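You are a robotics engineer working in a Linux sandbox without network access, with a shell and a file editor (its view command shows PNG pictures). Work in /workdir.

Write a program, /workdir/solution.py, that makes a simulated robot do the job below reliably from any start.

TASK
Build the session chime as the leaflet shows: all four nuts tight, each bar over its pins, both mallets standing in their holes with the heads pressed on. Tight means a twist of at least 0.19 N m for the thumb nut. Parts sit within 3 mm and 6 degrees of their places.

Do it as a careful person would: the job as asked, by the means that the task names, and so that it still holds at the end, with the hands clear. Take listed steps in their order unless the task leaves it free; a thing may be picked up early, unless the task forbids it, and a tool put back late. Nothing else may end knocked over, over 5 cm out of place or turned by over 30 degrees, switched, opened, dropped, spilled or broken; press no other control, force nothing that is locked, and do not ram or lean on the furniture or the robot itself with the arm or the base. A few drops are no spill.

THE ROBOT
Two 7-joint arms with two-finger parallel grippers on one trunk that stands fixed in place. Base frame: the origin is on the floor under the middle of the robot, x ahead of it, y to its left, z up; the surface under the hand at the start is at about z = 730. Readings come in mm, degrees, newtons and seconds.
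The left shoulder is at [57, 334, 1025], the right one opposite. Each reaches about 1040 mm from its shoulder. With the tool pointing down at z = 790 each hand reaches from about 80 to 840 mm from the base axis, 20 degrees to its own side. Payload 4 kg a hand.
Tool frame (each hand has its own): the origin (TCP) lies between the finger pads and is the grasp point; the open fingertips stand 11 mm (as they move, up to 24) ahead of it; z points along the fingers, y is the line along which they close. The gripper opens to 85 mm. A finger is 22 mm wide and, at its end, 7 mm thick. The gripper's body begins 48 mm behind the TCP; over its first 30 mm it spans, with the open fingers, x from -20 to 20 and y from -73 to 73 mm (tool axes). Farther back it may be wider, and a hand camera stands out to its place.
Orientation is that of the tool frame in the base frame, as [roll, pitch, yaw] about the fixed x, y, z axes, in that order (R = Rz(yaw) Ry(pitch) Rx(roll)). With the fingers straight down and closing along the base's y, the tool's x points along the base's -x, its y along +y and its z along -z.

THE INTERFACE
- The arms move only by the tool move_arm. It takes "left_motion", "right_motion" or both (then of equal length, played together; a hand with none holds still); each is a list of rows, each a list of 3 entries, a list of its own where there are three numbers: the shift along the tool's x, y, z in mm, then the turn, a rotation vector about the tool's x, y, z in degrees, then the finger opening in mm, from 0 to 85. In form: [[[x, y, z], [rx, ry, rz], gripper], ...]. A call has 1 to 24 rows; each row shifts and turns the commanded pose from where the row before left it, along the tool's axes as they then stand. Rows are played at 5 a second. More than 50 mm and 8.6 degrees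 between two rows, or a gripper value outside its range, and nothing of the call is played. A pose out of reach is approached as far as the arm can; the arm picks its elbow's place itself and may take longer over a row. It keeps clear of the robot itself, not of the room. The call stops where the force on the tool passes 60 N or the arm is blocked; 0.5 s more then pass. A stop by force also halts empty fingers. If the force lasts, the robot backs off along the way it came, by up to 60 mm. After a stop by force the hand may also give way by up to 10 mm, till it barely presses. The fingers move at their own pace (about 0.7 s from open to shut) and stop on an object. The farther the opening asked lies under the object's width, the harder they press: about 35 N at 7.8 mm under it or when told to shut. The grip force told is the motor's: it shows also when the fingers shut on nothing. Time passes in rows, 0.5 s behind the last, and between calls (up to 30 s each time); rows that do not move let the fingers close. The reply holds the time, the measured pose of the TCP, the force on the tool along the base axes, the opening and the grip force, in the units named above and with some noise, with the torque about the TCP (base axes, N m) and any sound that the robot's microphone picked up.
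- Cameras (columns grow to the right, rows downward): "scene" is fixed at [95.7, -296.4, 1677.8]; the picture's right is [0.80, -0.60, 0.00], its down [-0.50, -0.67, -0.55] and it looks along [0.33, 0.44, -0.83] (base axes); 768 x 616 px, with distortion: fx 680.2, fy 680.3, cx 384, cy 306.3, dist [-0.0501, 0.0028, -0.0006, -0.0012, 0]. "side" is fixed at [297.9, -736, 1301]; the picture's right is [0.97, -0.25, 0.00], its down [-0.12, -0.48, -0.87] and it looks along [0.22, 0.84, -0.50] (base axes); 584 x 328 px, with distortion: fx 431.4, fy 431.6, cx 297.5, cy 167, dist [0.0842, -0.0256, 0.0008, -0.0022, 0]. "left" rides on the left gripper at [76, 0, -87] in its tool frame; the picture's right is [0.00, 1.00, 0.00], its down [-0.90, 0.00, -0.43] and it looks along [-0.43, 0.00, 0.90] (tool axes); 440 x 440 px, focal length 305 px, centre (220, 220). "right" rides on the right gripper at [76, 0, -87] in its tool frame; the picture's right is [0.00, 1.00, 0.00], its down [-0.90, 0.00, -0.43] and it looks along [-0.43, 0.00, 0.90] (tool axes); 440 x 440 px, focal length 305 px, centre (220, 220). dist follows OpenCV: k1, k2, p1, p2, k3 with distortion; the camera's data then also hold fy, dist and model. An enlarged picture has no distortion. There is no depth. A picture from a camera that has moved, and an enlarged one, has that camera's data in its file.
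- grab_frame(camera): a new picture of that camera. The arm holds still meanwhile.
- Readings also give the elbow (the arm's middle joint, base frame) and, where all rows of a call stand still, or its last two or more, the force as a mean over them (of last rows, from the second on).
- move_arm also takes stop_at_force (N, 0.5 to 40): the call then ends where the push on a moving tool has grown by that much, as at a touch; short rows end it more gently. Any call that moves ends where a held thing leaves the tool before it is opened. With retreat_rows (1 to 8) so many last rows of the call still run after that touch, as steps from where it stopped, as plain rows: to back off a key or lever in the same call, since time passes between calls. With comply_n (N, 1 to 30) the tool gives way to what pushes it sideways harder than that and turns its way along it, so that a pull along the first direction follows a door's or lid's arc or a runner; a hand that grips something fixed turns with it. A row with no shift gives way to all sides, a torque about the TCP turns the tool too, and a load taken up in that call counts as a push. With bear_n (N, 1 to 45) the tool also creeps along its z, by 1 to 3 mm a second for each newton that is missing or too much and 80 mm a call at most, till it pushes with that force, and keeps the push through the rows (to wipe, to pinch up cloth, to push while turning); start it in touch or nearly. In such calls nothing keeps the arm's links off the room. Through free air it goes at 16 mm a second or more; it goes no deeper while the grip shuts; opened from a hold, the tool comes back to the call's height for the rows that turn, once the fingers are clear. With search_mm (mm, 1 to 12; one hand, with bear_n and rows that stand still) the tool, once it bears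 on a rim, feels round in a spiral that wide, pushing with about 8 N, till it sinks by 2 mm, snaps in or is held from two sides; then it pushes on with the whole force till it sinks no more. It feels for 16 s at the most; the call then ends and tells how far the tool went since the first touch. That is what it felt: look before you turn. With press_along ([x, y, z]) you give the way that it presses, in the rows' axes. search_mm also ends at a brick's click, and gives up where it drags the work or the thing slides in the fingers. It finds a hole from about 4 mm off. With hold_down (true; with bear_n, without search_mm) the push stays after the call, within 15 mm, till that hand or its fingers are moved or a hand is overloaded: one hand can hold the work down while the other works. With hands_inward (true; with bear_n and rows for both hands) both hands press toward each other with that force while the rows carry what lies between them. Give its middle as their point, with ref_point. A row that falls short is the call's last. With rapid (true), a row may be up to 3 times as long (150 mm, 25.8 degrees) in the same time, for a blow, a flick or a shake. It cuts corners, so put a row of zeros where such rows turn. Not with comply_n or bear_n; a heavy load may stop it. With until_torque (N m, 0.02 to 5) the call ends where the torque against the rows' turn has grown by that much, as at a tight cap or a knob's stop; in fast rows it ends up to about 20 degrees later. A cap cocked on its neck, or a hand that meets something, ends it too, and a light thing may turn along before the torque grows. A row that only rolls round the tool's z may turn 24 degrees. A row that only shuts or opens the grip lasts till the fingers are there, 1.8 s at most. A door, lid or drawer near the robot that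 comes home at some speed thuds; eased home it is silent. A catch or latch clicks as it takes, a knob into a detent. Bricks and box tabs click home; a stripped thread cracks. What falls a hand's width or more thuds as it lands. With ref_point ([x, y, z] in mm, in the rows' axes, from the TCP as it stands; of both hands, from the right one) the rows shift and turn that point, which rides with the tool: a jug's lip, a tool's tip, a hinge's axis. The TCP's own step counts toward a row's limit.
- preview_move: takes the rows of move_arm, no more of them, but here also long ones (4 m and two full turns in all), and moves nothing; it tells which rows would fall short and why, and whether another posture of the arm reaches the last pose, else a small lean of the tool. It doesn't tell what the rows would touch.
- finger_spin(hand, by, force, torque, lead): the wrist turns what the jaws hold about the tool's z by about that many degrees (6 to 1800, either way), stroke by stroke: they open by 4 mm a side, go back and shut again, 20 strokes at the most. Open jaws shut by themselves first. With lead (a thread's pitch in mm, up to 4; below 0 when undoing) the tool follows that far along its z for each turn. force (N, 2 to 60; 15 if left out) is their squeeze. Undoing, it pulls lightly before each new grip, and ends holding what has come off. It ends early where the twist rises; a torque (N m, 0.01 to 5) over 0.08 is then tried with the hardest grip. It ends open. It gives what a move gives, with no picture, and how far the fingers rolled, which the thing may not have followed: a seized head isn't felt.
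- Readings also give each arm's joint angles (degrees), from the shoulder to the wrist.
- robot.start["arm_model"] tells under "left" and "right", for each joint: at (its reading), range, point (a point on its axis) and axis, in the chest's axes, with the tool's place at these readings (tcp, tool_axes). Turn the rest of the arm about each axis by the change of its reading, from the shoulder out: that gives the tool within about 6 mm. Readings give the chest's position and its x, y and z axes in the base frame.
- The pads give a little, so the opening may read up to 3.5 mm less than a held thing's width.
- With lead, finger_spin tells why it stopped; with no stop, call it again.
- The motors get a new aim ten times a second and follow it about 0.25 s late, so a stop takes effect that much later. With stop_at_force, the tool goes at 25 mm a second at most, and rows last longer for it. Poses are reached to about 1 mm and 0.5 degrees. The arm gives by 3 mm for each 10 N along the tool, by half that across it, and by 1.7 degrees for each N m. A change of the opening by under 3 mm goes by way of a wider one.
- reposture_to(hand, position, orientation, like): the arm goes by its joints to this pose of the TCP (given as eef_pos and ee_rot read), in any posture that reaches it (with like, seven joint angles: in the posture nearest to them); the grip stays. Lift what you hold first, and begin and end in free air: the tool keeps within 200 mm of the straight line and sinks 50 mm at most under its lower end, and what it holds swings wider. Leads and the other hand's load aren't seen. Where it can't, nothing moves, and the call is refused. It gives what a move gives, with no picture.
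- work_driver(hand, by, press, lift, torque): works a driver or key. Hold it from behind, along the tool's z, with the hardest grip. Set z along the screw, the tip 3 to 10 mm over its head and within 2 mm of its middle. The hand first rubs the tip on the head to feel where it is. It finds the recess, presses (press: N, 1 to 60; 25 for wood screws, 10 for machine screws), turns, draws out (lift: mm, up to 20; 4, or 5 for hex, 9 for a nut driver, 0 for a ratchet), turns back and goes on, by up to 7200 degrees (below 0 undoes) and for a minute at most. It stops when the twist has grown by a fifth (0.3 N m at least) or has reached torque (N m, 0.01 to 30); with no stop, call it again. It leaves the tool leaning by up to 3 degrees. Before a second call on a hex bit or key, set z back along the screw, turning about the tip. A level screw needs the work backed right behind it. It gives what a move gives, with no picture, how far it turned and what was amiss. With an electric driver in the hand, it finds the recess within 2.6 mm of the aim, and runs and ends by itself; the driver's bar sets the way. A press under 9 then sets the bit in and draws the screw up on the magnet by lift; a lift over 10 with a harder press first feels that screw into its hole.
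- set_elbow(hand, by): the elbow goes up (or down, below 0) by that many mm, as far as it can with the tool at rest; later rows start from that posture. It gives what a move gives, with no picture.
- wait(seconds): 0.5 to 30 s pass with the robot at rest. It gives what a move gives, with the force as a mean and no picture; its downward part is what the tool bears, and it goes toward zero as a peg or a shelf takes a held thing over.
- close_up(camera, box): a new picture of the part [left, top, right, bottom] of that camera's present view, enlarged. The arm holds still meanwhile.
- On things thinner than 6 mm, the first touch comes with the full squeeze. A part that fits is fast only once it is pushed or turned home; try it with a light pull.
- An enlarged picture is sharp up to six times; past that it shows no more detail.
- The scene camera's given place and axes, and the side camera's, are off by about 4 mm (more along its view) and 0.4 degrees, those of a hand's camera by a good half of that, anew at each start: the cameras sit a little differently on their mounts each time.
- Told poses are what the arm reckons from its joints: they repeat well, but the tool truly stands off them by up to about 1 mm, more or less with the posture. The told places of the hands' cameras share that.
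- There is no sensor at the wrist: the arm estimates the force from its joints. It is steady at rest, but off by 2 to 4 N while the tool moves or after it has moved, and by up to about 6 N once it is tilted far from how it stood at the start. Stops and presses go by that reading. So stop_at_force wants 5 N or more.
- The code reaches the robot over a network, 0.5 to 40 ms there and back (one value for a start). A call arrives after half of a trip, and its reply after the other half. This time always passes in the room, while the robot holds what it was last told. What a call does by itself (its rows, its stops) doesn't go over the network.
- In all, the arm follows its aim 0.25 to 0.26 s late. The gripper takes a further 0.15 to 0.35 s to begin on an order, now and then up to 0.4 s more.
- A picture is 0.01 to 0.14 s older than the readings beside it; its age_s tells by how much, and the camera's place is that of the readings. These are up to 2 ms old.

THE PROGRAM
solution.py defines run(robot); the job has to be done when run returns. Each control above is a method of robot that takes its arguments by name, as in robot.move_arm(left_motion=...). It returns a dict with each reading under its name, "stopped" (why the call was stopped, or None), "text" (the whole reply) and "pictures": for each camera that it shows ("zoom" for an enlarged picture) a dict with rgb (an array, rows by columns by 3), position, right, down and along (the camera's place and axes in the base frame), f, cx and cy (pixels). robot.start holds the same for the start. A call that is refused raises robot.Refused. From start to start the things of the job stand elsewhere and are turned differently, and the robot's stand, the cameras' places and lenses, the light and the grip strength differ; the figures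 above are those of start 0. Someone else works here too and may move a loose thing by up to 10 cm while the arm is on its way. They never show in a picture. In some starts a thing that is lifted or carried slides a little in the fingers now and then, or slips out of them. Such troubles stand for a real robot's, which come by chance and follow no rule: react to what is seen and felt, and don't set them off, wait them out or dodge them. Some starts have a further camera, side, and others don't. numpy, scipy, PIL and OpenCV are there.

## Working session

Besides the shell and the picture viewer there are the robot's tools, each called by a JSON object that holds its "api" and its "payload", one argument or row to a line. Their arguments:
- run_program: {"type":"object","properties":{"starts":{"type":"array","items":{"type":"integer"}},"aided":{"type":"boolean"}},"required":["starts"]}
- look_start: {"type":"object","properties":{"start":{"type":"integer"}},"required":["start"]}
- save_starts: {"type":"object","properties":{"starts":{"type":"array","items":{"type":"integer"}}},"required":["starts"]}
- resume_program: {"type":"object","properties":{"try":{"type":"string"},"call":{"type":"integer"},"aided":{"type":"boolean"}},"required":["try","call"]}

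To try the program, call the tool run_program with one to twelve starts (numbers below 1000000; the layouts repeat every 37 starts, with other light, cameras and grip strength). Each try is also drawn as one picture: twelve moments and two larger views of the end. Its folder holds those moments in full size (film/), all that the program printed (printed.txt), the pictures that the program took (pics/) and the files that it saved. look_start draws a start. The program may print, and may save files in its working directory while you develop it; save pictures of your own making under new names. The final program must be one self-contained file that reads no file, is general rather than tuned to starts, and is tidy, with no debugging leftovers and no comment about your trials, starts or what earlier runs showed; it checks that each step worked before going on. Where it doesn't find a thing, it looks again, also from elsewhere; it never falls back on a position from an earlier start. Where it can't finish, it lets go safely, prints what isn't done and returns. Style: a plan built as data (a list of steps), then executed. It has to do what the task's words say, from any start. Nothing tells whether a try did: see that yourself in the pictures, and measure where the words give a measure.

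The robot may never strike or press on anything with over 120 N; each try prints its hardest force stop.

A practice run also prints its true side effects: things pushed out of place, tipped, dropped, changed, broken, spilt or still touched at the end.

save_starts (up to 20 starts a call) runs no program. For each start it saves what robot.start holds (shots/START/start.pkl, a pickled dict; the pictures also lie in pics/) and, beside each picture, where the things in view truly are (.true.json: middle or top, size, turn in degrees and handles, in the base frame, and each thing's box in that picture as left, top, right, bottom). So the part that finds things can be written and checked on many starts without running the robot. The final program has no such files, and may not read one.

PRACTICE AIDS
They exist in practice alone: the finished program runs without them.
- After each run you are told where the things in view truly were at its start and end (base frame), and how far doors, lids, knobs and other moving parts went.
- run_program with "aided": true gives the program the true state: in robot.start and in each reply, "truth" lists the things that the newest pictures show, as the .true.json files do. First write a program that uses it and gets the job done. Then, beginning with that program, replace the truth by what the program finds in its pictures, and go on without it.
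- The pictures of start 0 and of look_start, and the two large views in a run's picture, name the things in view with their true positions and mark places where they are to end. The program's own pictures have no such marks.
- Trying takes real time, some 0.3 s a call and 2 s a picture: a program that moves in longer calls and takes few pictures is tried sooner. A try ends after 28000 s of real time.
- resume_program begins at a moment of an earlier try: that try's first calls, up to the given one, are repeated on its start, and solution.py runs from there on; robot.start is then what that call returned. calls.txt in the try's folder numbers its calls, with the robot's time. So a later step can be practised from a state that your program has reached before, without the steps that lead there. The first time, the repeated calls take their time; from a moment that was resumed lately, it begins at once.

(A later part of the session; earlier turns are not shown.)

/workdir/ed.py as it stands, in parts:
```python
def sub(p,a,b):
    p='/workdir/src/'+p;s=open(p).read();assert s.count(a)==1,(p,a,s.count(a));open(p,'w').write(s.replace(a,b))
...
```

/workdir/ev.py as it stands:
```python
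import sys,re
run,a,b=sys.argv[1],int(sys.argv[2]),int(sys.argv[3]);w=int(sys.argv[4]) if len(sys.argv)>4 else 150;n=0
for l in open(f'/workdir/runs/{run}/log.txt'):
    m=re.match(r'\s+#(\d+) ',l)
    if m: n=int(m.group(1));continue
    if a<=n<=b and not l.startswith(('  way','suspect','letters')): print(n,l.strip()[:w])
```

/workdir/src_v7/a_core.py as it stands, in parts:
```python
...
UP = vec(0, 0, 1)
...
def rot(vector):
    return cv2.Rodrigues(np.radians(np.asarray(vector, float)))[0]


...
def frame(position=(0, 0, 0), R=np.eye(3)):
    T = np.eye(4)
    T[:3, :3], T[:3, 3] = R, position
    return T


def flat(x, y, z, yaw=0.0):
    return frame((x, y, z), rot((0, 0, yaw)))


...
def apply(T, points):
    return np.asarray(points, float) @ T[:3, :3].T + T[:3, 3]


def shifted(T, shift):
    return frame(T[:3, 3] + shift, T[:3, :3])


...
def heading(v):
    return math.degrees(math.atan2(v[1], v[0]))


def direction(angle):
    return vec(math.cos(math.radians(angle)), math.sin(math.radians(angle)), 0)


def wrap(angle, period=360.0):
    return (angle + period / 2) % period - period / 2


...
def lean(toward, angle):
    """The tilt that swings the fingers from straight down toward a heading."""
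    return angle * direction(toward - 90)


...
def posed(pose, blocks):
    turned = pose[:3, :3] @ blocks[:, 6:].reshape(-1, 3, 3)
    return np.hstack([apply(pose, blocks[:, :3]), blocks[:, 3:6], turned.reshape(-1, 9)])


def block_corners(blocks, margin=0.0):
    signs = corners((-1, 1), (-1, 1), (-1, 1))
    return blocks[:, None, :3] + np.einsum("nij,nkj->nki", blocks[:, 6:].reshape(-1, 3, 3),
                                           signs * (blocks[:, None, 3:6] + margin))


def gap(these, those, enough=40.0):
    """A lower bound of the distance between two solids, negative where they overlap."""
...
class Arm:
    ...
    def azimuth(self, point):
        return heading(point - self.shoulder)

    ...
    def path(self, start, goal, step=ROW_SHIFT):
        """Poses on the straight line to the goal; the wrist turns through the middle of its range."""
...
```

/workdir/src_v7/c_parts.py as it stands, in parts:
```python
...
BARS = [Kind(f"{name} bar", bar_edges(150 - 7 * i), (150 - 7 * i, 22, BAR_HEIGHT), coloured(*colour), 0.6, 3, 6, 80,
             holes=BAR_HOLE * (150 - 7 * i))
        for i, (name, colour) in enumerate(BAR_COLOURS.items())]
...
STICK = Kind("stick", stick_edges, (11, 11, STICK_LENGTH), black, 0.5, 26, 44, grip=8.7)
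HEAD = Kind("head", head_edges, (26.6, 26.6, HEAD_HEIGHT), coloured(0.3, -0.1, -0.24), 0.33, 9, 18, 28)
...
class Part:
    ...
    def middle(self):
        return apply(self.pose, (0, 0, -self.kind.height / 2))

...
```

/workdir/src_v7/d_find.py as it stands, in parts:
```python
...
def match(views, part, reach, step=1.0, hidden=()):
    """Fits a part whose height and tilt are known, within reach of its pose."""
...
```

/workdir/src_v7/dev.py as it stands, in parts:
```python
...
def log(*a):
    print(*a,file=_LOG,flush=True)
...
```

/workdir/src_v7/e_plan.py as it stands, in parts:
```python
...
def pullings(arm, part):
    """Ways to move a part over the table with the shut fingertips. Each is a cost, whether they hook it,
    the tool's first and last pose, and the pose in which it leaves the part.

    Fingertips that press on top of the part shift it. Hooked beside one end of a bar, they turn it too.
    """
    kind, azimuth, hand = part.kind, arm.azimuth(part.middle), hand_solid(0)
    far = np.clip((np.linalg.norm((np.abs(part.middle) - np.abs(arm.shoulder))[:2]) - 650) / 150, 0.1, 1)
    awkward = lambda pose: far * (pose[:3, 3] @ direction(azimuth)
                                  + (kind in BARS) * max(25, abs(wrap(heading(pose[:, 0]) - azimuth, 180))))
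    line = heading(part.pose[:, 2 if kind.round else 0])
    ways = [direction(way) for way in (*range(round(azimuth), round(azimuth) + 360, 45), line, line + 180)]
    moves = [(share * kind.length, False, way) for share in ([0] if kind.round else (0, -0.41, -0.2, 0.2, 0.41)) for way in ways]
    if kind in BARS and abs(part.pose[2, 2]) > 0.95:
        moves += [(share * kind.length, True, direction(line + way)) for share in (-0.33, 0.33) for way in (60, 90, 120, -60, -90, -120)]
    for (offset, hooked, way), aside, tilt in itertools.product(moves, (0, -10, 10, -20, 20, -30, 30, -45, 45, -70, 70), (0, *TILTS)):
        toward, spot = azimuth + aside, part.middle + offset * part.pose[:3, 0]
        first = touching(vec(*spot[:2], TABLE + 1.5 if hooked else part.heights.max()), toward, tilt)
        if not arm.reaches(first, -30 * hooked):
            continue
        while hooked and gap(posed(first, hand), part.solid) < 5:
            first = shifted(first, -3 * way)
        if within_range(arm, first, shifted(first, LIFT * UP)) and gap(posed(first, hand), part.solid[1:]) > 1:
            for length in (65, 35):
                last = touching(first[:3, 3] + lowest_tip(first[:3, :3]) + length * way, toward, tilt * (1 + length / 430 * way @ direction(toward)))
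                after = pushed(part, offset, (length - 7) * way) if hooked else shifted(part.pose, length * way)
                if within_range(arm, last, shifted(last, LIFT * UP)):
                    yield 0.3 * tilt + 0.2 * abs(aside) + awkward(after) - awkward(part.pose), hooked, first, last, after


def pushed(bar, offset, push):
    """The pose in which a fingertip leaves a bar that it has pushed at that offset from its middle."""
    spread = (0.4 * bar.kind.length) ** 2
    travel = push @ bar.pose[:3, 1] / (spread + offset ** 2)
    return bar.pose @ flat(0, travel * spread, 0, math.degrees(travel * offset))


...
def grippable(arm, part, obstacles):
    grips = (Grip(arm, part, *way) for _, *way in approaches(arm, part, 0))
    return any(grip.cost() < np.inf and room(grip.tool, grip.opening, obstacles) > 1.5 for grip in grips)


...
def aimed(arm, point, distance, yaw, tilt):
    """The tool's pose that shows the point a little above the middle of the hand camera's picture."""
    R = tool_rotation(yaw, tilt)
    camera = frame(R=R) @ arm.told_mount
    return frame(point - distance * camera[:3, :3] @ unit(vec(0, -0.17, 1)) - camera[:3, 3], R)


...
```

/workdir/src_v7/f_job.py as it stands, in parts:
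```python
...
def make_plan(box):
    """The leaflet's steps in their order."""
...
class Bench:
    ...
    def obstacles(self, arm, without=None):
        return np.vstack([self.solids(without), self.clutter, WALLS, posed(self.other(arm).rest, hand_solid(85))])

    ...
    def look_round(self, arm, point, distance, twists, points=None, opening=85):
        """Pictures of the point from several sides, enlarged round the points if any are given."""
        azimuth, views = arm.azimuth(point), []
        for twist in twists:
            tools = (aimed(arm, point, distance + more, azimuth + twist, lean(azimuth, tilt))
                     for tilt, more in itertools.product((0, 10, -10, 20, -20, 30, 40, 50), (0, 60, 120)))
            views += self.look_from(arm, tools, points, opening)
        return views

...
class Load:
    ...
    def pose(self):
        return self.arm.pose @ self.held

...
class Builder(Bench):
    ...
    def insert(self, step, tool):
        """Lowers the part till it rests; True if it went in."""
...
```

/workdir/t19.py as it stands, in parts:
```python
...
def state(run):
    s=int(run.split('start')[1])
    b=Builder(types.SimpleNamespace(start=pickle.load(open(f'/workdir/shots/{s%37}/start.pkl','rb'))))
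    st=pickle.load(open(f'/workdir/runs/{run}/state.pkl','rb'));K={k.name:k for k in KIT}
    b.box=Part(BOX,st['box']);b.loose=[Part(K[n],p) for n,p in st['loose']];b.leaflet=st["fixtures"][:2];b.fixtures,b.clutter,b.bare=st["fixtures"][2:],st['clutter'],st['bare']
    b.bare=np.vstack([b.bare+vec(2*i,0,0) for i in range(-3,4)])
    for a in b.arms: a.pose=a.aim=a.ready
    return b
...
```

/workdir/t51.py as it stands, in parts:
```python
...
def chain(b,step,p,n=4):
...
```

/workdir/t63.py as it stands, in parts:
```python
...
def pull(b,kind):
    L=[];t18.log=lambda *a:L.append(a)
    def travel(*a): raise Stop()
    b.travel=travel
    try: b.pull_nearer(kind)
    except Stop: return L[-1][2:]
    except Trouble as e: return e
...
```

```bash
cd /workdir; cat t63.py; cat t19.py | head -50; cat > t66.py <<'EOF'
from t63 import *
import matplotlib
EOF
python3 -c "import matplotlib" ; ls runs/027_start3 | head -5; ls runs/027_start3/pics | tail -5
```

```text
from t51 import *
import re
def case(run,n,title):
    """builder with the steps before title fitted, and the part as last located by call n"""
    b=state(run);plan=make_plan(b.box.pose);step=[s for s in plan if s.title==title][0];k=0
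    for l in open(f'/workdir/runs/{run}/log.txt'):
        m=re.match(r'\s+#(\d+) ',l)
        if m:k=int(m.group(1))
        if k<=n and l.startswith('LOCATE '+step.kind.name) and float(l.split('(')[0].split()[-1])>step.kind.sure: p,r=eval(l[l.index('(['):l.index('])')+2])
    for st in plan[:plan.index(step)]: b.fitted[st.title]=st.kind,st.seat
    done={s.kind for s in plan[:plan.index(step)+1]}
    b.loose=[q for q in b.loose if q.kind not in done];part=Part(step.kind,frame(p,rot(r)),True);b.loose.append(part)
    return b,step,part
def pull(b,kind):
    L=[];t18.log=lambda *a:L.append(a)
    def travel(*a): raise Stop()
    b.travel=travel
    try: b.pull_nearer(kind)
    except Stop: return L[-1][2:]
    except Trouble as e: return e
CASES=[('026_start3',652,'pink bar'),('026_start2',532,'mallet stick 2'),('026_start3',479,'thumb nut 4'),('026_start14',711,'mallet stick 2'),('026_start54',332,'thumb nut 4'),('026_start4',254,'thumb nut 4'),('026_start44',635,'mallet head 2'),('026_start3',551,'yellow bar')]
if __name__=='__main__':
  for i in map(int,sys.argv[1:]):
    b,step,p=case(*CASES[i]);t=time.time()
    print(CASES[i],p.middle.round(),'tilt %.0f'%p.tilt,'gap %.0f'%gap(p.solid,b.solids(p),99),'clutter %.0f'%gap(p.solid,b.clutter,99),len(list(pullings(b.nearest_arm(p.middle),p))))
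    r=chain(b,step,p);print('   ',r,'%.0fs'%(time.time()-t))
    if r==['NOGRIP']: print('   ',pull(b,step.kind),'%.0fs'%(time.time()-t))
from t18 import *
from dv import over as _o
def view(b,f):
    d=pickle.load(open(f,'rb'));a=[a for a in b.arms if a.name==d['hand']][0]
    a.mount_error=d['err'];a.pose=d['tool'];a.width=d['width'];v=View(d['pic'],a);v.extra=d['extra'];return v
def state(run):
    s=int(run.split('start')[1])
    b=Builder(types.SimpleNamespace(start=pickle.load(open(f'/workdir/shots/{s%37}/start.pkl','rb'))))
    st=pickle.load(open(f'/workdir/runs/{run}/state.pkl','rb'));K={k.name:k for k in KIT}
    b.box=Part(BOX,st['box']);b.loose=[Part(K[n],p) for n,p in st['loose']];b.leaflet=st["fixtures"][:2];b.fixtures,b.clutter,b.bare=st["fixtures"][2:],st['clutter'],st['bare']
    b.bare=np.vstack([b.bare+vec(2*i,0,0) for i in range(-3,4)])
    for a in b.arms: a.pose=a.aim=a.ready
    return b
def over(v,items,hidden=(),gain=1.3,k=1):
    im=cv2.resize(np.clip(v.rgb*float(gain),0,255).astype('u1'),None,fx=k,fy=k,interpolation=cv2.INTER_CUBIC)
    for model,pose in items:
        r,p,n=visible_edges(v,model,pose,hidden)
        if len(r)<2: continue
        span=max(1.6,0.45*v.scale(pose[:3,3]));o,c=edge_offsets(v,r,p,n,span);ok=c*(abs(o)<.7*span)
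        for q,g in zip((p+.5)*k-.5,ok):
            x,y=np.round(q).astype(int);im[y:y+2,x:x+2]=(0,255,0) if g>.5 else (255,0,0)
    return im
K={k.name:k for k in KIT}
if __name__=='__main__':
  ims=[]
  for run,n in (('014_start1',133),('014_start4',162),('014_start17',115),('014_start17',129)):
    b=state(run)
    for st in make_plan(b.box.pose)[:2]: b.fitted[st.title]=st.kind,st.seat
    f=sorted(glob.glob(f'/workdir/runs/{run}/v*_held.pkl'),key=lambda f:abs(int(f[-13:-9])-n))[0]
    v=view(b,f);ims.append(over(v,[(b.chime_edges(),b.box.pose)],posed(v.tool@v.extra[1],NUT.solid)))
  mont(ims,4,'/workdir/v/a.png')
calls.txt
film
film.png
l0370.pkl
l0390.pkl
601_zoom.png
603_zoom.json
603_zoom.png
617_zoom.json
617_zoom.pngTraceback (most recent call last):
  File "<string>", line 1, in <module>
    import matplotlib
ModuleNotFoundError: No module named 'matplotlib'
```

```bash
cd /workdir; cat > t66.py <<'EOF'
from t63 import *
b=state('027_start3');plan=make_plan(b.box.pose);step=plan[12]
for st in plan[:12]: b.fitted[st.title]=st.kind,st.seat
p=[q for q in b.loose if q.kind is step.kind][0];b.loose=[q for q in b.loose if q.kind in (STICK,HEAD)]
arm=b.arms[0];ob=b.obstacles(arm)
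im=np.full((800,900,3),255,'u1');px=lambda q:np.round(np.c_[(600-q[...,1])*2,(1150-q[...,0])*2]).astype(np.int32)
for c in block_corners(ob):
    if c[:,2].min()<900 and np.ptp(c,axis=0).max()<700: cv2.polylines(im,[cv2.convexHull(px(c))],True,(0,0,0) if c[:,2].max()>760 else (160,160,160))
for q,col in ((p.pose,(255,0,0)),(flat(940.7,404.9,736,79),(0,160,0)),(flat(911.4,402.2,736,112.6),(0,0,255)),(flat(888,494,736,116),(255,0,255))):
    cv2.polylines(im,[cv2.convexHull(px(apply(q,p.kind.corners)))],True,col)
cv2.imwrite('/workdir/v/a.png',im[...,::-1])
t=time.time()
for y in (380,420,460):
  print('y',y)
  for x in (880,905,930,955,980):
    s=''
    for yaw in range(0,180,15):
        q=Part(p.kind,flat(x,y,736,yaw),True)
        s+=' x' if gap(posed(shifted(q.pose,3*UP),q.kind.solid),ob)<0 else ' G' if grippable(arm,q,ob) else ' .'
    print(x,s,'%.0f'%(time.time()-t),flush=True)
EOF
timeout 550 python3 t66.py
```

```text
y 380
880  x G G G . x x x x x x x 6
905  G G . . x x x x x x x x 12
930  G G . . x x x x x . G G 22
955  . . . . x x x x x . G G 31
980  . . . . x x x x x . G . 40
y 420
880  G x x x x x x x x x G G 44
905  G x x x G . . . . . G G 58
930  G G G G . . . . . . G G 69
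955  G G G . . . . . . . G G 78
980  G G G . . . . . . . G G 85
y 460
880  x x G G x x x . x x x x 88
905  x G G G G . . . . . x x 97
930  G G G G G . . . . . G G 106
955  G G G G . . . . . . . G 115
980  G G G G . . . . . . . G 121
```

View /workdir/v/a.png

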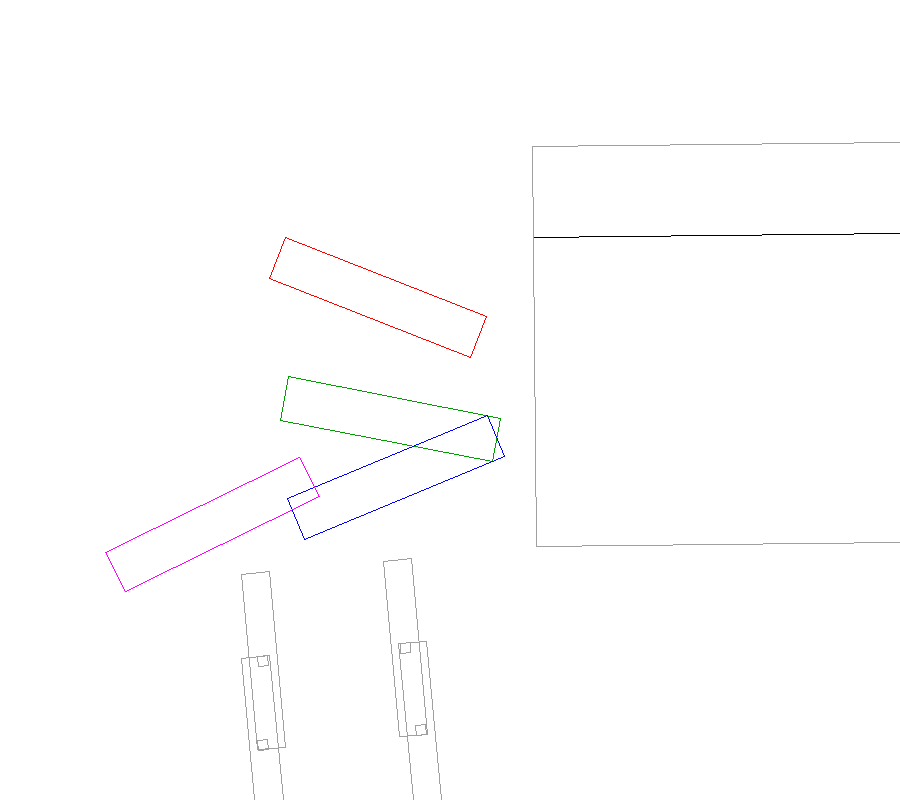

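```bash
cd /workdir; sed -n 492,500p runs/027_start3/log.txt | cut -c1-200; sed -n 460,468p runs/027_start3/log.txt | cut -c1-200;  sed -n 430,438p runs/027_start3/log.txt | cut -c1-200; sed -n 553,575p runs/027_start3/log.txt | cut -c1-160
```

```text
PULL pink bar left ([911.4, 402.2, 735.6], [0.4, 0.2, 112.6]) tilt 34 [923. 473. 757.] [902. 445. 758.] True ([898.1, 396.6, 735.7], [0.5, 0.2, 128.4])
  way 3 z 1043 margin 16
  #391 l [906.6, 470.5, 936.6] yaw 4.2 tilt 34.3 F [0.1, -0.6, -1.0] w 0.0 el [424, 408, 1221] j [-11, 62, -2, 33, -2, 50, 8] tw -8  
  #392 l [923.2, 472.6, 787.5] yaw 4.2 tilt 34.0 F [1.0, 0.1, -0.8] w 0.0 el [455, 415, 1142] j [-11, 74, -2, 34, -3, 38, 9] tw -9  
  #393 l [922.9, 473.0, 763.1] yaw 4.2 tilt 34.0 F [0.5, -1.6, -1.0] w 0.0 el [459, 416, 1128] j [-11, 76, -2, 35, -3, 36, 9] tw -10  
  #394 l [923.2, 473.2, 757.7] yaw 4.2 tilt 34.0 F [0.6, -1.7, -0.9] w 0.0 el [460, 416, 1125] j [-11, 76, -2, 34, -3, 36, 9] tw -10 {'stop_at_force': 7.0} 
  #395 l [902.6, 444.2, 757.5] yaw 4.7 tilt 32.0 F [2.1, -1.2, -0.5] w 0.0 el [456, 397, 1152] j [-9, 72, -1, 42, -3, 33, 6] tw -6 {'stop_at_force': 30} 
  #396 l [902.4, 444.5, 786.9] yaw 4.7 tilt 32.1 F [-0.2, -2.4, -1.3] w 0.0 el [450, 396, 1168] j [-9, 70, -1, 42, -2, 36, 6] tw -6  
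NOTE pink bar: the pink bar had to be pulled into reach
PULL pink bar left ([940.7, 404.9, 735.7], [-0.1, 0.4, 78.9]) tilt 40 [967. 434. 757.] [906. 447. 757.] True ([906.8, 411.6, 735.8], [0.0, 0.4, 116.6])
  way 5 z 854 margin 16
  #371 l [470.9, 249.1, 853.1] yaw 34.6 tilt 0.1 F [-0.7, 0.3, -0.7] w 0.0 el [262, 296, 1392] j [11, 29, 0, 108, 0, 43, -46] tw 47  
  #372 l [967.5, 433.2, 786.5] yaw 4.6 tilt 40.1 F [0.3, -1.1, -1.0] w 0.0 el [467, 399, 1108] j [-9, 79, -9, 28, 9, 34, 0] tw -3  
  #373 l [967.2, 434.2, 762.4] yaw 4.6 tilt 40.0 F [-0.3, -1.5, -1.0] w 0.0 el [469, 400, 1093] j [-9, 81, -9, 27, 9, 32, 0] tw -4  
  #374 l [967.1, 434.1, 757.2] yaw 4.6 tilt 40.0 F [1.0, -2.0, -0.1] w 0.0 el [470, 400, 1090] j [-9, 81, -9, 27, 9, 32, 0] tw -4 {'stop_at_force': 7.0} 
  #375 l [905.7, 447.1, 757.2] yaw 4.7 tilt 34.4 F [0.9, -1.7, -2.5] w 0.0 el [451, 417, 1154] j [-12, 72, -9, 45, 9, 28, 0] tw -7 {'stop_at_force': 30} 
  #376 l [905.4, 446.8, 787.6] yaw 4.7 tilt 34.4 F [0.8, -0.8, -1.8] w 0.0 el [445, 416, 1171] j [-12, 70, -9, 45, 9, 31, 0] tw -7  
NOTE pink bar: the pink bar had to be pulled into reach
PULL pink bar left ([1001.6, 411.2, 735.9], [-0.0, 0.0, 68.5]) tilt 46 [1000.  430.  760.] [938. 425. 761.] False ([936.8, 405.5, 735.9], [-0.0, 0.0, 68.5])
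  way 5 z 899 margin 16
  #350 l [924.1, 405.3, 899.1] yaw 4.5 tilt 39.4 F [-0.2, -2.8, -1.5] w 0.0 el [427, 377, 1226] j [-6, 62, -4, 45, 6, 34, -2] tw 0  
  #351 l [1000.3, 430.4, 792.3] yaw 4.5 tilt 45.9 F [0.4, -2.7, -1.2] w 0.0 el [473, 389, 1078] j [-7, 83, -5, 20, 4, 31, 2] tw -3  
  #352 l [1000.3, 430.6, 765.6] yaw 4.5 tilt 45.9 F [1.8, -3.1, -1.5] w 0.0 el [475, 389, 1060] j [-7, 85, -5, 20, 4, 29, 2] tw -3  
  #353 l [1000.2, 430.9, 760.8] yaw 4.5 tilt 46.5 F [1.0, -1.9, -0.3] w 0.0 el [475, 390, 1059] j [-8, 85, -5, 21, 4, 28, 2] tw -4 {'stop_at_force': 7.0} stopped in row 11 (left hand): the force on th
  #354 l [937.9, 425.3, 761.7] yaw 5.1 tilt 38.7 F [1.1, -2.0, 1.8] w 0.0 el [461, 390, 1136] j [-8, 75, -4, 41, 4, 26, 0] tw -2 {'stop_at_force': 30} 
  #355 l [937.6, 425.0, 790.3] yaw 5.1 tilt 38.6 F [-1.0, -1.6, -1.4] w 0.0 el [456, 389, 1154] j [-8, 72, -4, 41, 4, 28, 0] tw -2  
NOTE pink bar: the pink bar had to be pulled into reach
NOTE pink bar: the pink bar had to be pulled into reach
  way 3 z 1056 margin 16
  #430 l [851.7, 468.1, 1056.5] yaw 8.5 tilt 27.4 F [0.6, -1.5, -2.6] w 0.0 el [414, 384, 1246] j [-8, 58, 18, 17, -18, 79, 4] tw -1  
  #431 l [785.3, 442.0, 1006.1] yaw -93.8 tilt 19.8 F [-0.4, -1.0, -2.3] w 85.1 el [373, 367, 1304] j [-6, 48, 8, 43, -6, 69, 105] tw -101  
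  way 3 z 1034 margin 16
  #433 l [701.1, 458.1, 1033.5] yaw 10.9 tilt 40.0 F [0.4, -0.7, -0.9] w 85.1 el [241, 316, 1404] j [6, 25, 26, 93, -30, 27, 26] tw -1  
suspect 0.92 [889. 494. 732.] tilt 0
suspect 0.37 [916. 441. 730.] tilt 1
  way 3 z 1034 margin 16
  #435 l [821.6, 477.9, 915.1] yaw -94.2 tilt 20.0 F [0.3, -0.2, 0.0] w 85.1 el [413, 391, 1246] j [-9, 58, 7, 39, -7, 63, 108] tw -105  
  way 3 z 915 margin 16
  #437 l [848.7, 428.5, 913.9] yaw -98.0 tilt 19.9 F [-0.4, -0.6, 0.3] w 85.1 el [432, 373, 1216] j [-6, 63, 7, 29, -7, 68, 107] tw -105  
  way 3 z 914 margin 16
  #439 l [857.4, 432.9, 856.5] yaw 7.2 tilt 19.9 F [0.8, -0.8, -0.3] w 85.1 el [448, 354, 1186] j [-3, 67, 20, 32, -21, 63, 7] tw 0  
  way 3 z 856 margin 16
  #441 l [851.7, 421.9, 852.2] yaw 111.9 tilt 29.8 F [0.4, -0.6, -1.2] w 85.1 el [425, 294, 1231] j [7, 60, 33, 57, -42, 42, -82] tw 106  
  #442 l [851.8, 421.8, 852.4] yaw 111.9 tilt 29.8 F [1.2, -1.4, -1.4] w 85.1 el [419, 333, 1245] j [0, 58, 17, 57, -23, 38, -92] tw 106 set_elbow 
letters 1 0.87 [0.08 0.02]
letters 1 1.00 [0.02 0.02]
letters 1 0.80 [0.15 0.02]
LOCATE pink bar 0.36 ([914.5, 440.1, 730.1], [95.3, 152.6, -0.7]) middle [914.5 440.2 733.1] tilt 180
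  way 3 z 1120 margin 16
  #444 l [459.3, 378.9, 1119.0] yaw 0.3 tilt 4.2 F [2.5, 0.5, -1.5] w 85.1 el [125, 341, 1440] j [-5, 9, 4, 84, -1, 84, 8] tw -7  
```

```bash
cd /workdir; cat ed.py; cat > /tmp/e1.py <<'EOF'
import sys; sys.path.insert(0,'/workdir')
from ed import *
sub('e_plan.py','''    far = np.clip((np.linalg.norm((np.abs(part.middle) - np.abs(arm.shoulder))[:2]) - 650) / 150, 0.1, 1)
    awkward = lambda pose: far * (pose[:3, 3] @ direction(azimuth)
                                  + (kind in BARS) * max(25, abs(wrap(heading(pose[:, 0]) - azimuth, 180))))
''','')
sub('e_plan.py','''        while hooked and gap(posed(first, hand), part.solid) < 5:
            first = shifted(first, -3 * way)
''','''        while hooked and gap(posed(shifted(first, 6 * way), hand), part.solid) < 0.5:
            first = shifted(first, -2 * way)
''')
sub('e_plan.py','''awkward(after) - awkward(part.pose), hooked''','''remoteness(arm, kind, after), hooked''')
sub('e_plan.py','''def pushed(bar, offset, push):''','''def remoteness(arm, kind, pose):
    """How far a part is from lying within reach. A bar that points at the shoulder can be taken from farther off."""
    distance = math.dist(pose[:2, 3], arm.shoulder[:2])
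    askew = abs(wrap(heading(pose[:, 0]) - arm.azimuth(pose[:3, 3]), 180))
    pointing = 1.3 * max(0, askew - 25) + max(0, distance - 915) if kind in BARS else np.inf
    return 0.25 * max(distance, 650) + min(pointing, max(0, distance - 760))


def pushed(bar, offset, push):''')
sub('f_job.py','''            tools = (aimed(arm, point, distance + more, azimuth + twist, lean(azimuth, tilt))
                     for tilt, more in itertools.product((0, 10, -10, 20, -20, 30, 40, 50), (0, 60, 120)))''',
'''            tools = (aimed(arm, point, distance + more, azimuth + share * twist, lean(azimuth, tilt))
                     for share, tilt, more in itertools.product((1, 0.65, 0.35), (0, 10, -10, 20, -20, 30, 40, 50), (0, 60, 120)))''')
EOF
python3 /tmp/e1.py
cat > t67.py <<'EOF'
from t63 import *
import random
rnd=random.Random(1)
def pulls(b,step,p,n=7):
    out=[]
    for i in range(n):
        r=chain(b,step,p,1)
        if r!=['NOGRIP']: return out+r
        r=pull(b,step.kind)
        if not isinstance(r,tuple): return out+[str(r)]
        b.pulled_from.append(p.pose);b.loose.remove(p)
        q=frame(r[-1][0],rot(r[-1][1]))@flat(rnd.gauss(0,3),rnd.gauss(0,3),0,rnd.gauss(0,6))
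        p=Part(p.kind,q,True);b.loose.append(p)
        out.append('%s%s %s>%d,%d,%.0f'%('hook' if r[-2] else 'press',r[2][4:],(r[4]-r[3])[:2].astype(int),*p.middle[:2],heading(p.pose[:,0])%180))
    return out+['FAIL']
for a in sys.argv[1:]:
    s,*pose=a.split(',')
    b=state(RUNS[int(s)]);plan=make_plan(b.box.pose);step=plan[12]
    for st in plan[:12]: b.fitted[st.title]=st.kind,st.seat
    p=[q for q in b.loose if q.kind is step.kind][0];b.loose=[q for q in b.loose if q.kind in (STICK,HEAD,step.kind)]
    if pose: x,y,yaw=map(float,pose);p.pose=flat(x,y,736,yaw)
    t=time.time();print(a,p.middle[:2].round(),'%.0f'%(heading(p.pose[:,0])%180),*pulls(b,step,p),'%.0fs'%(time.time()-t),sep=' | ',flush=True)
EOF
(timeout 550 python3 t67.py 3 3,941,405,79 3,911,402,113 3,888,494,116 3,1001,412,90 3,990,420,110 > /tmp/a.txt &); timeout 550 python3 t67.py 7 8 17 10 5 9 7,900,200,90 17,946,247,80; sleep 20; cat /tmp/a.txt
```

```text
def sub(p,a,b):
    p='/workdir/src/'+p;s=open(p).read();assert s.count(a)==1,(p,a,s.count(a));open(p,'w').write(s.replace(a,b))
def cut(p,a,b,new):
    p='/workdir/src/'+p;s=open(p).read();i=s.index(a);k=s.index(b,i);open(p,'w').write(s[:i]+new+s[k:])
7 | [868. 179.] | 174 | press 34 [-62  11]>799,187,174 | l c-65 t17 | place t17 m16 | 11s
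8 | [842. 375.] | 62 | press 17 [-64  -3]>779,368,62 | l c-74 t13 | place t13 m16 | 9s
17 | [947. 246.] | 50 | hook 40 [-62  10]>922,260,19 | l c-58 t34 | place t34 m16 | 5s
10 | [809. 288.] | 59 | l c36 t13 | place t13 m16 | 1s
5 | [828. 329.] | 127 | l c36 t22 | place t22 m16 | 1s
9 | [911. 291.] | 119 | l c57 t34 | place t34 m16 | 1s
7,900,200,90 | [900. 200.] | 90 | press 28 [-63  10]>834,210,85 | press 17 [-38  52]>796,263,75 | l c-59 t13 | place t13 m16 | 25s
17,946,247,80 | [946. 247.] | 80 | hook 40 [-61  11]>910,253,132 | l c-43 t28 | place t28 m16 | 12s
3 | [1002.  411.] | 68 | press 46 [-48  42]>949,458,69 | l c29 t58 | set t34 left 24 m16 | 10s
3,941,405,79 | [941. 405.] | 79 | hook 34 [ 62 -13]>975,394,41 | press 46 [-47  43]>926,431,43 | l c-44 t34 | place t34 m16 | 27s
3,911,402,113 | [911. 402.] | 113 | hook 28 [-20 -28]>896,395,123 | hook 40 [34  3]>908,403,130 | hook 40 [33  6]>917,413,160 | l c-62 t28 | place t28 m16 | 45s
```

```bash
cd /workdir; cat /tmp/a.txt; echo; python3 ev.py 027_start2 50 100 170; echo; python3 ev.py 027_start2 280 300 170; echo; python3 ev.py 027_start9 425 450 170; echo;  python3 ev.py 027_start54 390 560 170
```

```text
3 | [1002.  411.] | 68 | press 46 [-48  42]>949,458,69 | l c29 t58 | set t34 left 24 m16 | 10s
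3,941,405,79 | [941. 405.] | 79 | hook 34 [ 62 -13]>975,394,41 | press 46 [-47  43]>926,431,43 | l c-44 t34 | place t34 m16 | 27s
3,911,402,113 | [911. 402.] | 113 | hook 28 [-20 -28]>896,395,123 | hook 40 [34  3]>908,403,130 | hook 40 [33  6]>917,413,160 | l c-62 t28 | place t28 m16 | 45s

51 sight 0.75 ([-0.8, 0.5, -0.1], [0.0, 0.0, -0.0])
53 sight 0.74 ([-0.0, -0.0, -0.1], [0.0, 0.0, -0.0])
56 sight 0.63 ([-0.5, 0.1, -0.1], [-0.0, 0.0, -0.0])
60 held 0.60 ([-1.8, 0.3, 1.8], [-0.0, -0.3, -0.0]) H [0.5, -0.0, 18.7]
60 held 0.47 ([-6.7, 0.1, 14.3], [-0.2, 6.1, 0.2]) H [-4.7, -0.2, 30.9]
60 NOTE rail 1: cannot tell how the part lies in the hand
60 SET DOWN ([528.0, -49.2, 775.0], [9.4, -9.4, 89.4]) left 12 tool 28
66 GRIP rail 1 left ([528.5, -48.7, 742.0], [0.0, 0.0, 89.9]) cost 13 tilt 0 roll 0 skew 0 bite 9.5 off 0 shy 0.0 of 3680 left 0
68 sight 0.59 ([3.3, -0.9, 0.2], [-0.0, -0.0, 0.1])
71 NOTE rail 1: the rail is not where it was
87 LOCATE rail 0.80 ([529.2, -47.0, 752.2], [2.4, -3.8, 89.9]) middle [529.3 -46.5 746.2] tilt 4
87 GRIP rail 1 left ([529.2, -47.0, 752.2], [2.4, -3.8, 89.9]) cost -75 tilt 0 roll 1 skew 0 bite 9.1 off 0 shy 0.0 of 9570 left 0
93 sight 0.90 ([-0.6, 0.2, 0.2], [-0.0, 0.0, -0.0])
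95 sight 0.88 ([0.2, 0.0, -0.0], [-0.0, 0.0, -0.0])
98 sight 0.90 ([0.3, 0.0, -0.0], [0.0, -0.0, 0.0])

281 sight 0.92 ([-0.2, 0.2, -0.0], [0.0, -0.0, 0.0])
285 held 0.95 ([-0.6, -0.2, 0.5], [0.6, -0.3, 0.0]) H [-0.8, 0.2, 13.0]
288 held 0.93 ([-0.1, -0.0, 0.2], [0.1, -0.3, -0.0]) H [-0.9, 0.2, 13.1]
288 box check 0.66 ([0.6, 1.8, -0.4], [-0.0, 0.0, -0.6])
288 NOTE thumb nut 3: the box is not where it was
292 BOX AGAIN 0.77 ([0.1, 0.9, 0.1], [-0.0, 0.0, -0.2])
294 held 0.93 ([-0.1, 0.0, 0.1], [-0.1, -0.0, -0.0]) H [-1.0, 0.2, 13.2]
294 box check 0.64 ([0.5, 0.9, -0.3], [-0.0, 0.0, -0.4])
297 INSERT left -0.7 [0.14 0.07]

425 sight 0.92 ([0.5, 0.3, 0.4], [-0.0, 0.0, -0.0])
429 held 0.86 ([-0.5, -0.3, 0.4], [0.2, -0.2, -0.0]) H [-0.8, 0.0, 17.1]
431 held 0.91 ([0.6, 0.0, -0.5], [-0.1, 0.1, -0.0]) H [-0.1, 0.0, 16.5]
431 box check 0.59 ([-1.3, -0.5, 0.1], [-0.0, 0.0, 0.3])
431 NOTE blue bar: the part has slid too far in the fingers
431 SET DOWN ([384.0, -0.0, 739.9], [-0.0, -0.0, 0.2]) left 0 tool 17
437 GRIP blue bar right ([384.0, -0.1, 736.0], [0.0, 0.0, 0.2]) cost 7 tilt 0 roll 0 skew 0 bite 4.8 off 0 shy 0.0 of 11860 left 0
441 sight 0.90 ([0.6, 0.1, -0.2], [-0.0, -0.0, 0.2])
443 sight 0.95 ([-0.1, 0.2, -0.2], [-0.0, -0.0, 0.0])
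446 sight 0.93 ([-0.1, 0.0, -0.1], [0.0, -0.0, 0.0])
450 held 0.91 ([-0.7, 0.0, 0.6], [-0.2, 0.3, -0.5]) H [-0.1, -0.1, 19.6]

393 held 0.92 ([-0.0, -0.3, 0.0], [-0.2, 0.1, -0.0]) H [2.9, -0.0, -20.0]
395 SHORT ([-109.7, 206.4, -40.9], [-3.1, -0.8, 41.6]) ['stopped in row 12 (right hand): the held thing left the tool; the commanded pose is now the measured one']
395 NOTE mallet stick 1: the right arm was stopped (stopped in row 12 (right hand): the held thing left the tool; the commanded pose is now the measured one)
407 LOCATE stick 0.80 ([611.1, 23.3, 735.7], [-79.3, 61.9, 79.7]) middle [629.  -48.  735.3] tilt 90
407 GRIP mallet stick 1 right ([735.8, -213.8, 883.0], [0.0, 0.0, -0.0]) cost 21 tilt 5 roll 0 skew 0 bite 36.0 off 0 shy 0.0 of 7815 left 0
410 sight 0.80 ([-1.1, -0.4, 0.1], [0.0, -0.0, -0.0])
412 sight 0.90 ([-0.0, -0.2, 0.0], [0.0, -0.0, -0.0])
415 sight 0.90 ([0.1, 0.4, -0.0], [0.0, -0.0, 0.0])
419 held 0.95 ([-0.1, -0.4, 0.1], [-0.1, -0.3, -0.0]) H [2.7, -0.0, -20.0]
421 held 0.87 ([0.3, 0.0, 0.7], [0.0, -0.1, 0.0]) H [3.0, -0.0, -19.3]
421 box check 0.72 ([0.8, 0.5, -0.3], [-0.0, 0.0, 0.4])
425 INSERT left 0.8 [-0.1   0.29]
428 PLACED mallet stick 1 1 0.78 ([0.8, 1.5, 2.5], [-0.7, -0.0, -0.0])
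428 GRIP mallet stick 2 left ([611.1, 23.3, 735.7], [-79.3, 61.9, 79.7]) cost 72 tilt 13 roll 0 skew 0 bite 21.6 off 0 shy 0.0 of 5994 left 90
433 sight 0.79 ([-0.0, 0.1, -2.9], [0.0, -0.0, -0.0])
435 sight 0.78 ([-0.0, -0.0, 0.1], [-0.0, 0.0, 0.0])
438 sight 0.78 ([-0.0, 0.2, -0.0], [-0.0, 0.0, 0.0])
442 held 0.71 ([0.4, 0.4, -1.3], [-0.3, -1.1, 0.2]) H [-25.9, 0.1, 20.3]
442 SET DOWN ([679.3, 73.1, 735.4], [-64.9, 72.1, 65.3]) left 90 tool 4
463 LOCATE stick 0.75 ([681.1, 75.3, 736.2], [-64.8, 71.6, 65.4]) middle [674.    2.2 735.7] tilt 90
463 GRIP mallet stick 2 left ([681.1, 75.3, 736.2], [-64.8, 71.6, 65.4]) cost -58 tilt 52 roll 0 skew 0 bite 10.1 off 0 shy 0.0 of 5514 left 0
470 sight 0.87 ([-0.1, -0.1, -1.2], [-0.0, 0.0, 0.0])
472 sight 0.85 ([-0.0, 0.2, -0.1], [0.0, -0.0, -0.0])
475 sight 0.85 ([0.2, 0.0, 0.0], [-0.0, 0.0, 0.0])
479 held 0.74 ([0.5, -0.2, -0.1], [0.2, -0.2, 0.0]) H [-15.6, 0.2, 10.0]
481 SHORT ([92.8, -132.3, -110.6], [-5.3, 71.2, 24.1]) ['heard: thud', 'stopped in row 11 (left hand): the held thing left the tool; the commanded pose is now the measured on
481 NOTE mallet stick 2: the left arm was stopped (stopped in row 11 (left hand): the held thing left the tool; the commanded pose is now the measured one)
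495 LOCATE stick 0.77 ([674.0, 67.6, 735.6], [-65.9, 71.8, 65.4]) middle [667.7  -5.6 736.1] tilt 90
495 GRIP mallet stick 2 left ([674.0, 67.6, 735.6], [-65.9, 71.8, 65.4]) cost -57 tilt 52 roll 0 skew 0 bite 8.6 off 0 shy 0.0 of 5610 left 0
502 sight 0.79 ([0.0, -0.1, -2.2], [-0.0, -0.0, -0.0])
504 sight 0.79 ([-0.0, -0.0, 0.2], [0.0, 0.0, 0.0])
508 sight 0.77 ([0.0, 0.2, 0.1], [-0.0, -0.0, -0.0])
512 held 0.75 ([0.8, -0.8, 0.5], [-0.7, -1.0, 0.7]) H [-15.2, -0.1, 10.9]
515 held 0.81 ([-0.5, 0.1, -0.2], [0.3, 0.2, -0.2]) H [-15.7, -0.0, 10.8]
515 box check 0.84 ([1.3, -0.3, -0.2], [-0.0, 0.0, 0.0])
521 INSERT left 0.9 [0.23 0.85]
524 PLACED mallet stick 2 1 0.84 ([0.8, -0.5, 0.6], [1.0, 0.9, 0.0])
524 GRIP mallet head 1 right ([506.9, -365.8, 751.9], [-0.0, -0.0, 0.0]) cost 23 tilt 9 roll 0 skew 0 bite 18.0 off 0 shy 0.0 of 3766 left 0
530 sight 0.74 ([-0.4, -1.3, 0.6], [0.0, 0.0, -0.0])
532 sight 0.88 ([0.3, 0.0, 0.5], [0.0, 0.0, -0.0])
535 sight 0.94 ([0.2, -0.3, -0.1], [0.0, 0.0, 0.0])
539 held 0.85 ([-0.4, 0.2, 0.3], [0.0, -0.8, 0.0]) H [0.9, 0.0, 6.2]
542 held 0.72 ([-0.1, -0.0, 0.1], [-0.1, -0.2, -0.0]) H [0.8, -0.0, 6.3]
542 stick 0.90 ([1.2, 1.6, 0.1], [0.0, -0.0, -0.0]) top [1.1, 1.5, 0.1]
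546 INSERT left -0.3 [0.95 0.92]
547 PRESS 14 heard: snap
550 PLACED mallet head 1 1 0.66 ([0.7, -0.3, 3.1], [1.2, 0.2, -0.0])
554 BOX AGAIN 0.78 ([0.7, 0.7, -0.0], [-0.0, -0.0, 0.2])
560 PLACED mallet head 1 3 0.60 ([1.5, -1.1, 0.9], [1.1, -0.9, -0.0])
560 GRIP mallet head 2 right ([441.7, -346.9, 751.5], [0.0, -0.0, 0.0]) cost 18 tilt 0 roll 0 skew 0 bite 18.0 off 0 shy 0.0 of 1805 left 0
```

```bash
cd /workdir; cat src/c_parts.py | sed -n 120,252p; python3 - <<'EOF'
import re,glob,collections
S=collections.defaultdict(list)
for f in glob.glob('/workdir/runs/02[257]_start*/log.txt'):
    kind=None
    for l in open(f):
        if l.startswith('GRIP'): kind=l.split()[1:3]; kind='bar' if kind[1]=='bar' else kind[0] if kind[0]=='rail' else kind[1]
        m=re.match(r'(held|sight|box check|stick|PLACED.*?) (\d\.\d\d)',l)
        if m: S[kind,m.group(1).split()[0]].append(float(m.group(2)))
for k,v in sorted(S.items()): print(k,len(v),sorted(v)[:9],sorted(v)[len(v)//2])
EOF
```

```text
    def __init__(self, name, edges, size, colour, sure, waist=0.0, depth=0.0, rights=0.0, grip=None, holes=0.0,
                 body=0.0, upper=()):
        self.name, self.edges, self.colour, self.sure = name, edges, colour, sure
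        self.waist, self.depth, self.rights = waist, depth, rights
        self.length, self.width, self.height = size
        self.round = self.length == self.width
        self.grip = grip or self.width
        self.release = self.grip + (12 if self.round else 5)
        x, y = self.length / 2, self.width / 2
        self.solid = np.vstack([block((-x, x), (-y, y), (-self.height, -body)), *upper])
        self.corners = corners((-x, x), (-y, y), (-self.height, 0))
        self.hull = np.vstack([edges(z * UP)[:, :3] for z in (-999, 999)]) if self.round else self.corners
        self.mouths = corners((-holes, holes), (0,), (-self.height,))
        band = min(waist, depth - waist)
        self.band, self.flanks = 2 * band, corners((0,), (-self.grip / 2, self.grip / 2), np.linspace(-band, band, 25) - waist)
        self.base, self.up = self, UP

    @property
    def long_edge(self):
        """The frame of a bar or rail that stands on its side, in its own frame."""
        return frame((0, self.width / 2, -self.height / 2), rot((-90, 0, 0)))

    def sideways(self):
        """A bar or rail as it is gripped by its top and its underside."""
        down, rights = inv(self.long_edge), min(self.rights, math.degrees(math.atan2(self.width, self.height)) - 3)
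        kind = Kind(self.name, turned(self.edges, down), (self.length, self.height, self.width), self.colour,
                    0.75 * self.sure, 3.5, 7, rights, upper=[posed(down, self.solid[1:])])
        kind.base, kind.up = self, down[:3, 2]
        return kind


BAR_COLOURS = {"red": (-0.28, 0.81, 0.32), "orange": (-0.2, 0.51, 1.03), "yellow": (0.08, 0.04, 0.94),
               "green": (-0.46, -0.86, 0.06), "blue": (-0.26, -0.49, -1.07), "purple": (-0.09, 0.28, -0.66),
               "pink": (0.24, 0.39, -0.19)}
BARS = [Kind(f"{name} bar", bar_edges(150 - 7 * i), (150 - 7 * i, 22, BAR_HEIGHT), coloured(*colour), 0.6, 3, 6, 80,
             holes=BAR_HOLE * (150 - 7 * i))
        for i, (name, colour) in enumerate(BAR_COLOURS.items())]
BOX = Kind("box", box_edges, (372.4, 123.4, BOX_HEIGHT), walnut, 0.3, body=SLOT_DEPTH,
           upper=[block((x - 3, x + 3), (y - 3, y + 3), (0, STUD_HEIGHT)) for x, y in STUDS]
           + [block(xs, ys, (-SLOT_DEPTH, 0)) for xs, ys in (((-186.2, -144), (-61.7, 61.7)), ((107, 186.2), (-61.7, 61.7)),
                                                             ((-144, 107), (-61.7, -15.7)), ((-144, 107), (15.7, 61.7)))])
RAIL = Kind("rail", rail_edges, (320, 20, RAIL_HEIGHT), felt_on_wood, 0.62, 4.75, 9.5, 52, holes=RAIL_HOLE,
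            upper=[block((x - 2.5, x + 2.5), (-2.5, 2.5), (0, PIN_HEIGHT)) for x in PIN_PITCH * np.arange(-3, 4)])
NUT = Kind("nut", nut_edges, (25, 25, NUT_HEIGHT), brass, 0.5, 5, 11, 28)
STICK = Kind("stick", stick_edges, (11, 11, STICK_LENGTH), black, 0.5, 26, 44, grip=8.7)
HEAD = Kind("head", head_edges, (26.6, 26.6, HEAD_HEIGHT), coloured(0.3, -0.1, -0.24), 0.33, 9, 18, 28)
KIT = {RAIL: 2, NUT: 4, **dict.fromkeys(BARS, 1), STICK: 2, HEAD: 2}


class Part:
    def __init__(self, kind, pose, strayed=False):
        self.kind, self.pose, self.strayed = kind, pose, strayed

    @property
    def solid(self):
        return posed(self.pose, self.kind.solid)

    @property
    def middle(self):
        return apply(self.pose, (0, 0, -self.kind.height / 2))

    @property
    def tilt(self):
        return angle_between(self.pose[:3, :3] @ self.kind.up, UP)

    @property
    def heights(self):
        return apply(self.pose, self.kind.hull)[:, 2]

    @property
    def on_table(self):
        """Whether it lies the right way up on the table itself."""
        return self.tilt < 8 and self.pose[2, 3] < TABLE + self.kind.height + 3

    @property
    def floor(self):
        """The lowest that the fingertips may go beside it."""
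        lowest = self.heights.min()
        return TABLE if lowest < TABLE + (RACK_HEIGHT + 3 if self.kind in BARS else 3) else lowest


# ---------------------------------------------------------------- the hand camera's mount

def traced(view, model, pose):
    """The model's edge points, with the pixels, normals and weights that the picture gives for them."""
    rows, pixels, normals = visible_edges(view, model, pose)
    span = max(1.6, 0.4 * view.scale(apply(pose, rows[:, :3].mean(0))))
    offsets, clarity = edge_offsets(view, rows, pixels, normals, span)
    weights = rows[:, 7] * clarity / (1 + (2 * offsets / span) ** 2)
    return rows[:, :3], pixels + offsets[:, None] * normals, normals, np.sqrt(weights)


def fit_mount(arm, pad_view, box_views, box):
    """Corrects the camera's mount by the pads and by pairs of a view and the box's pose in it.

    Returns the box's pose that agrees with them all.
    """
    pad_view.masks["hand"] = np.pad(np.ones((434, 434), np.uint8), 3)
    pads, _ = fit([pad_view], pad_edges, pad_view.tool, (5, 5, 5, 0, 0, 0), 0.5, (3, 3, 3, 0.3, 0.3, 0.3))
    sights = [(pad_view, traced(pad_view, pad_edges, pads))]
    sights += [(view, traced(view, box_edges, pose)) for view, pose in box_views]
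    # The unknowns: the mount, the box, and for each picture how far the arm stood off its reading.
    loose = np.array([[2.5] * 3 + [0.25] * 3, [20, 20, 1.5, 0.02, 0.02, 5], [0.1] * 3 + [0.01] * 3]
                     + [[0.3] * 3 + [0.05] * 3] * len(box_views))

    def misfit(unknowns):
        mount, shift, *wobbles = unknowns.reshape(-1, 6) * loose
        errors = [unknowns]
        for (view, (points, pixels, normals, weights)), wobble in zip(sights, wobbles):
            points = apply(view.tool if view is pad_view else nudged(box, shift), points)
            seen = view.project(points, nudged(view.told, mount + wobble))
            errors.append(weights * ((seen - pixels) * normals).sum(1))
        return np.concatenate(errors)

    mount, shift = (optimize.least_squares(misfit, np.zeros(loose.size), method="lm").x.reshape(-1, 6) * loose)[:2]
    arm.mount_error = nudged(np.eye(4), mount)
    return nudged(box, shift)


def supports(parts):
    """The rack under the bars and the stand round the sticks."""
    blocks = [NOTHING]
    for part in parts:
        if part.kind in BARS and part.pose[2, 3] > TABLE + RACK_HEIGHT:
            for x in BAR_HOLE * part.kind.length * vec(-1, 1):
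                blocks.append(posed(part.pose, block((x - 7, x + 7), (-44, 44), (-BAR_HEIGHT - RACK_HEIGHT, -BAR_HEIGHT))))
                blocks.append(posed(part.pose, block((x - 2.5, x + 2.5), (-2.5, 2.5), (-BAR_HEIGHT, 3))))
    sticks = [part.pose[:3, 3] for part in parts if part.kind is STICK]
    for a, b in zip(sticks, sticks[::-1]):
        blocks.append(posed(flat(*a[:2], TABLE, heading(b - a)), block((-27, 27), (-26, 26), (0, STAND_HEIGHT))))
    return np.vstack(blocks)
('bar', 'PLACED') 160 [0.81, 0.82, 0.83, 0.83, 0.84, 0.85, 0.85, 0.85, 0.86] 0.92
('bar', 'box') 171 [0.29, 0.32, 0.32, 0.32, 0.33, 0.34, 0.35, 0.37, 0.47] 0.72
('bar', 'held') 344 [0.09, 0.65, 0.67, 0.72, 0.73, 0.74, 0.75, 0.75, 0.78] 0.91
('bar', 'sight') 537 [0.73, 0.76, 0.79, 0.8, 0.82, 0.82, 0.82, 0.82, 0.83] 0.93
('head', 'PLACED') 46 [0.51, 0.52, 0.54, 0.54, 0.57, 0.58, 0.58, 0.6, 0.6] 0.65
('head', 'held') 88 [0.56, 0.59, 0.61, 0.62, 0.63, 0.63, 0.63, 0.64, 0.64] 0.74
('head', 'sight') 132 [0.56, 0.62, 0.62, 0.65, 0.67, 0.67, 0.7, 0.7, 0.7] 0.79
('head', 'stick') 44 [0.65, 0.72, 0.73, 0.73, 0.74, 0.75, 0.75, 0.76, 0.77] 0.81
('nut', 'PLACED') 93 [0.79, 0.8, 0.82, 0.82, 0.82, 0.83, 0.83, 0.83, 0.84] 0.91
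('nut', 'box') 112 [0.26, 0.27, 0.28, 0.3, 0.32, 0.33, 0.34, 0.35, 0.36] 0.62
('nut', 'held') 225 [0.56, 0.58, 0.79, 0.83, 0.88, 0.9, 0.9, 0.9, 0.91] 0.95
('nut', 'sight') 358 [0.01, 0.04, 0.1, 0.11, 0.13, 0.77, 0.79, 0.83, 0.84] 0.94
('rail', 'PLACED') 48 [0.83, 0.84, 0.85, 0.86, 0.86, 0.86, 0.87, 0.88, 0.88] 0.91
('rail', 'box') 64 [0.64, 0.68, 0.71, 0.71, 0.71, 0.72, 0.74, 0.74, 0.74] 0.83
('rail', 'held') 117 [0.47, 0.6, 0.63, 0.63, 0.63, 0.64, 0.64, 0.64, 0.68] 0.91
('rail', 'sight') 162 [0.04, 0.24, 0.34, 0.59, 0.63, 0.68, 0.74, 0.74, 0.75] 0.9
('stick', 'PLACED') 46 [0.44, 0.63, 0.66, 0.7, 0.71, 0.72, 0.73, 0.77, 0.77] 0.84
('stick', 'box') 45 [0.58, 0.59, 0.6, 0.6, 0.6, 0.63, 0.65, 0.66, 0.67] 0.75
('stick', 'held') 95 [0.71, 0.74, 0.74, 0.75, 0.76, 0.79, 0.8, 0.81, 0.81] 0.89
('stick', 'sight') 150 [0.73, 0.77, 0.77, 0.78, 0.78, 0.78, 0.78, 0.78, 0.78] 0.87
```

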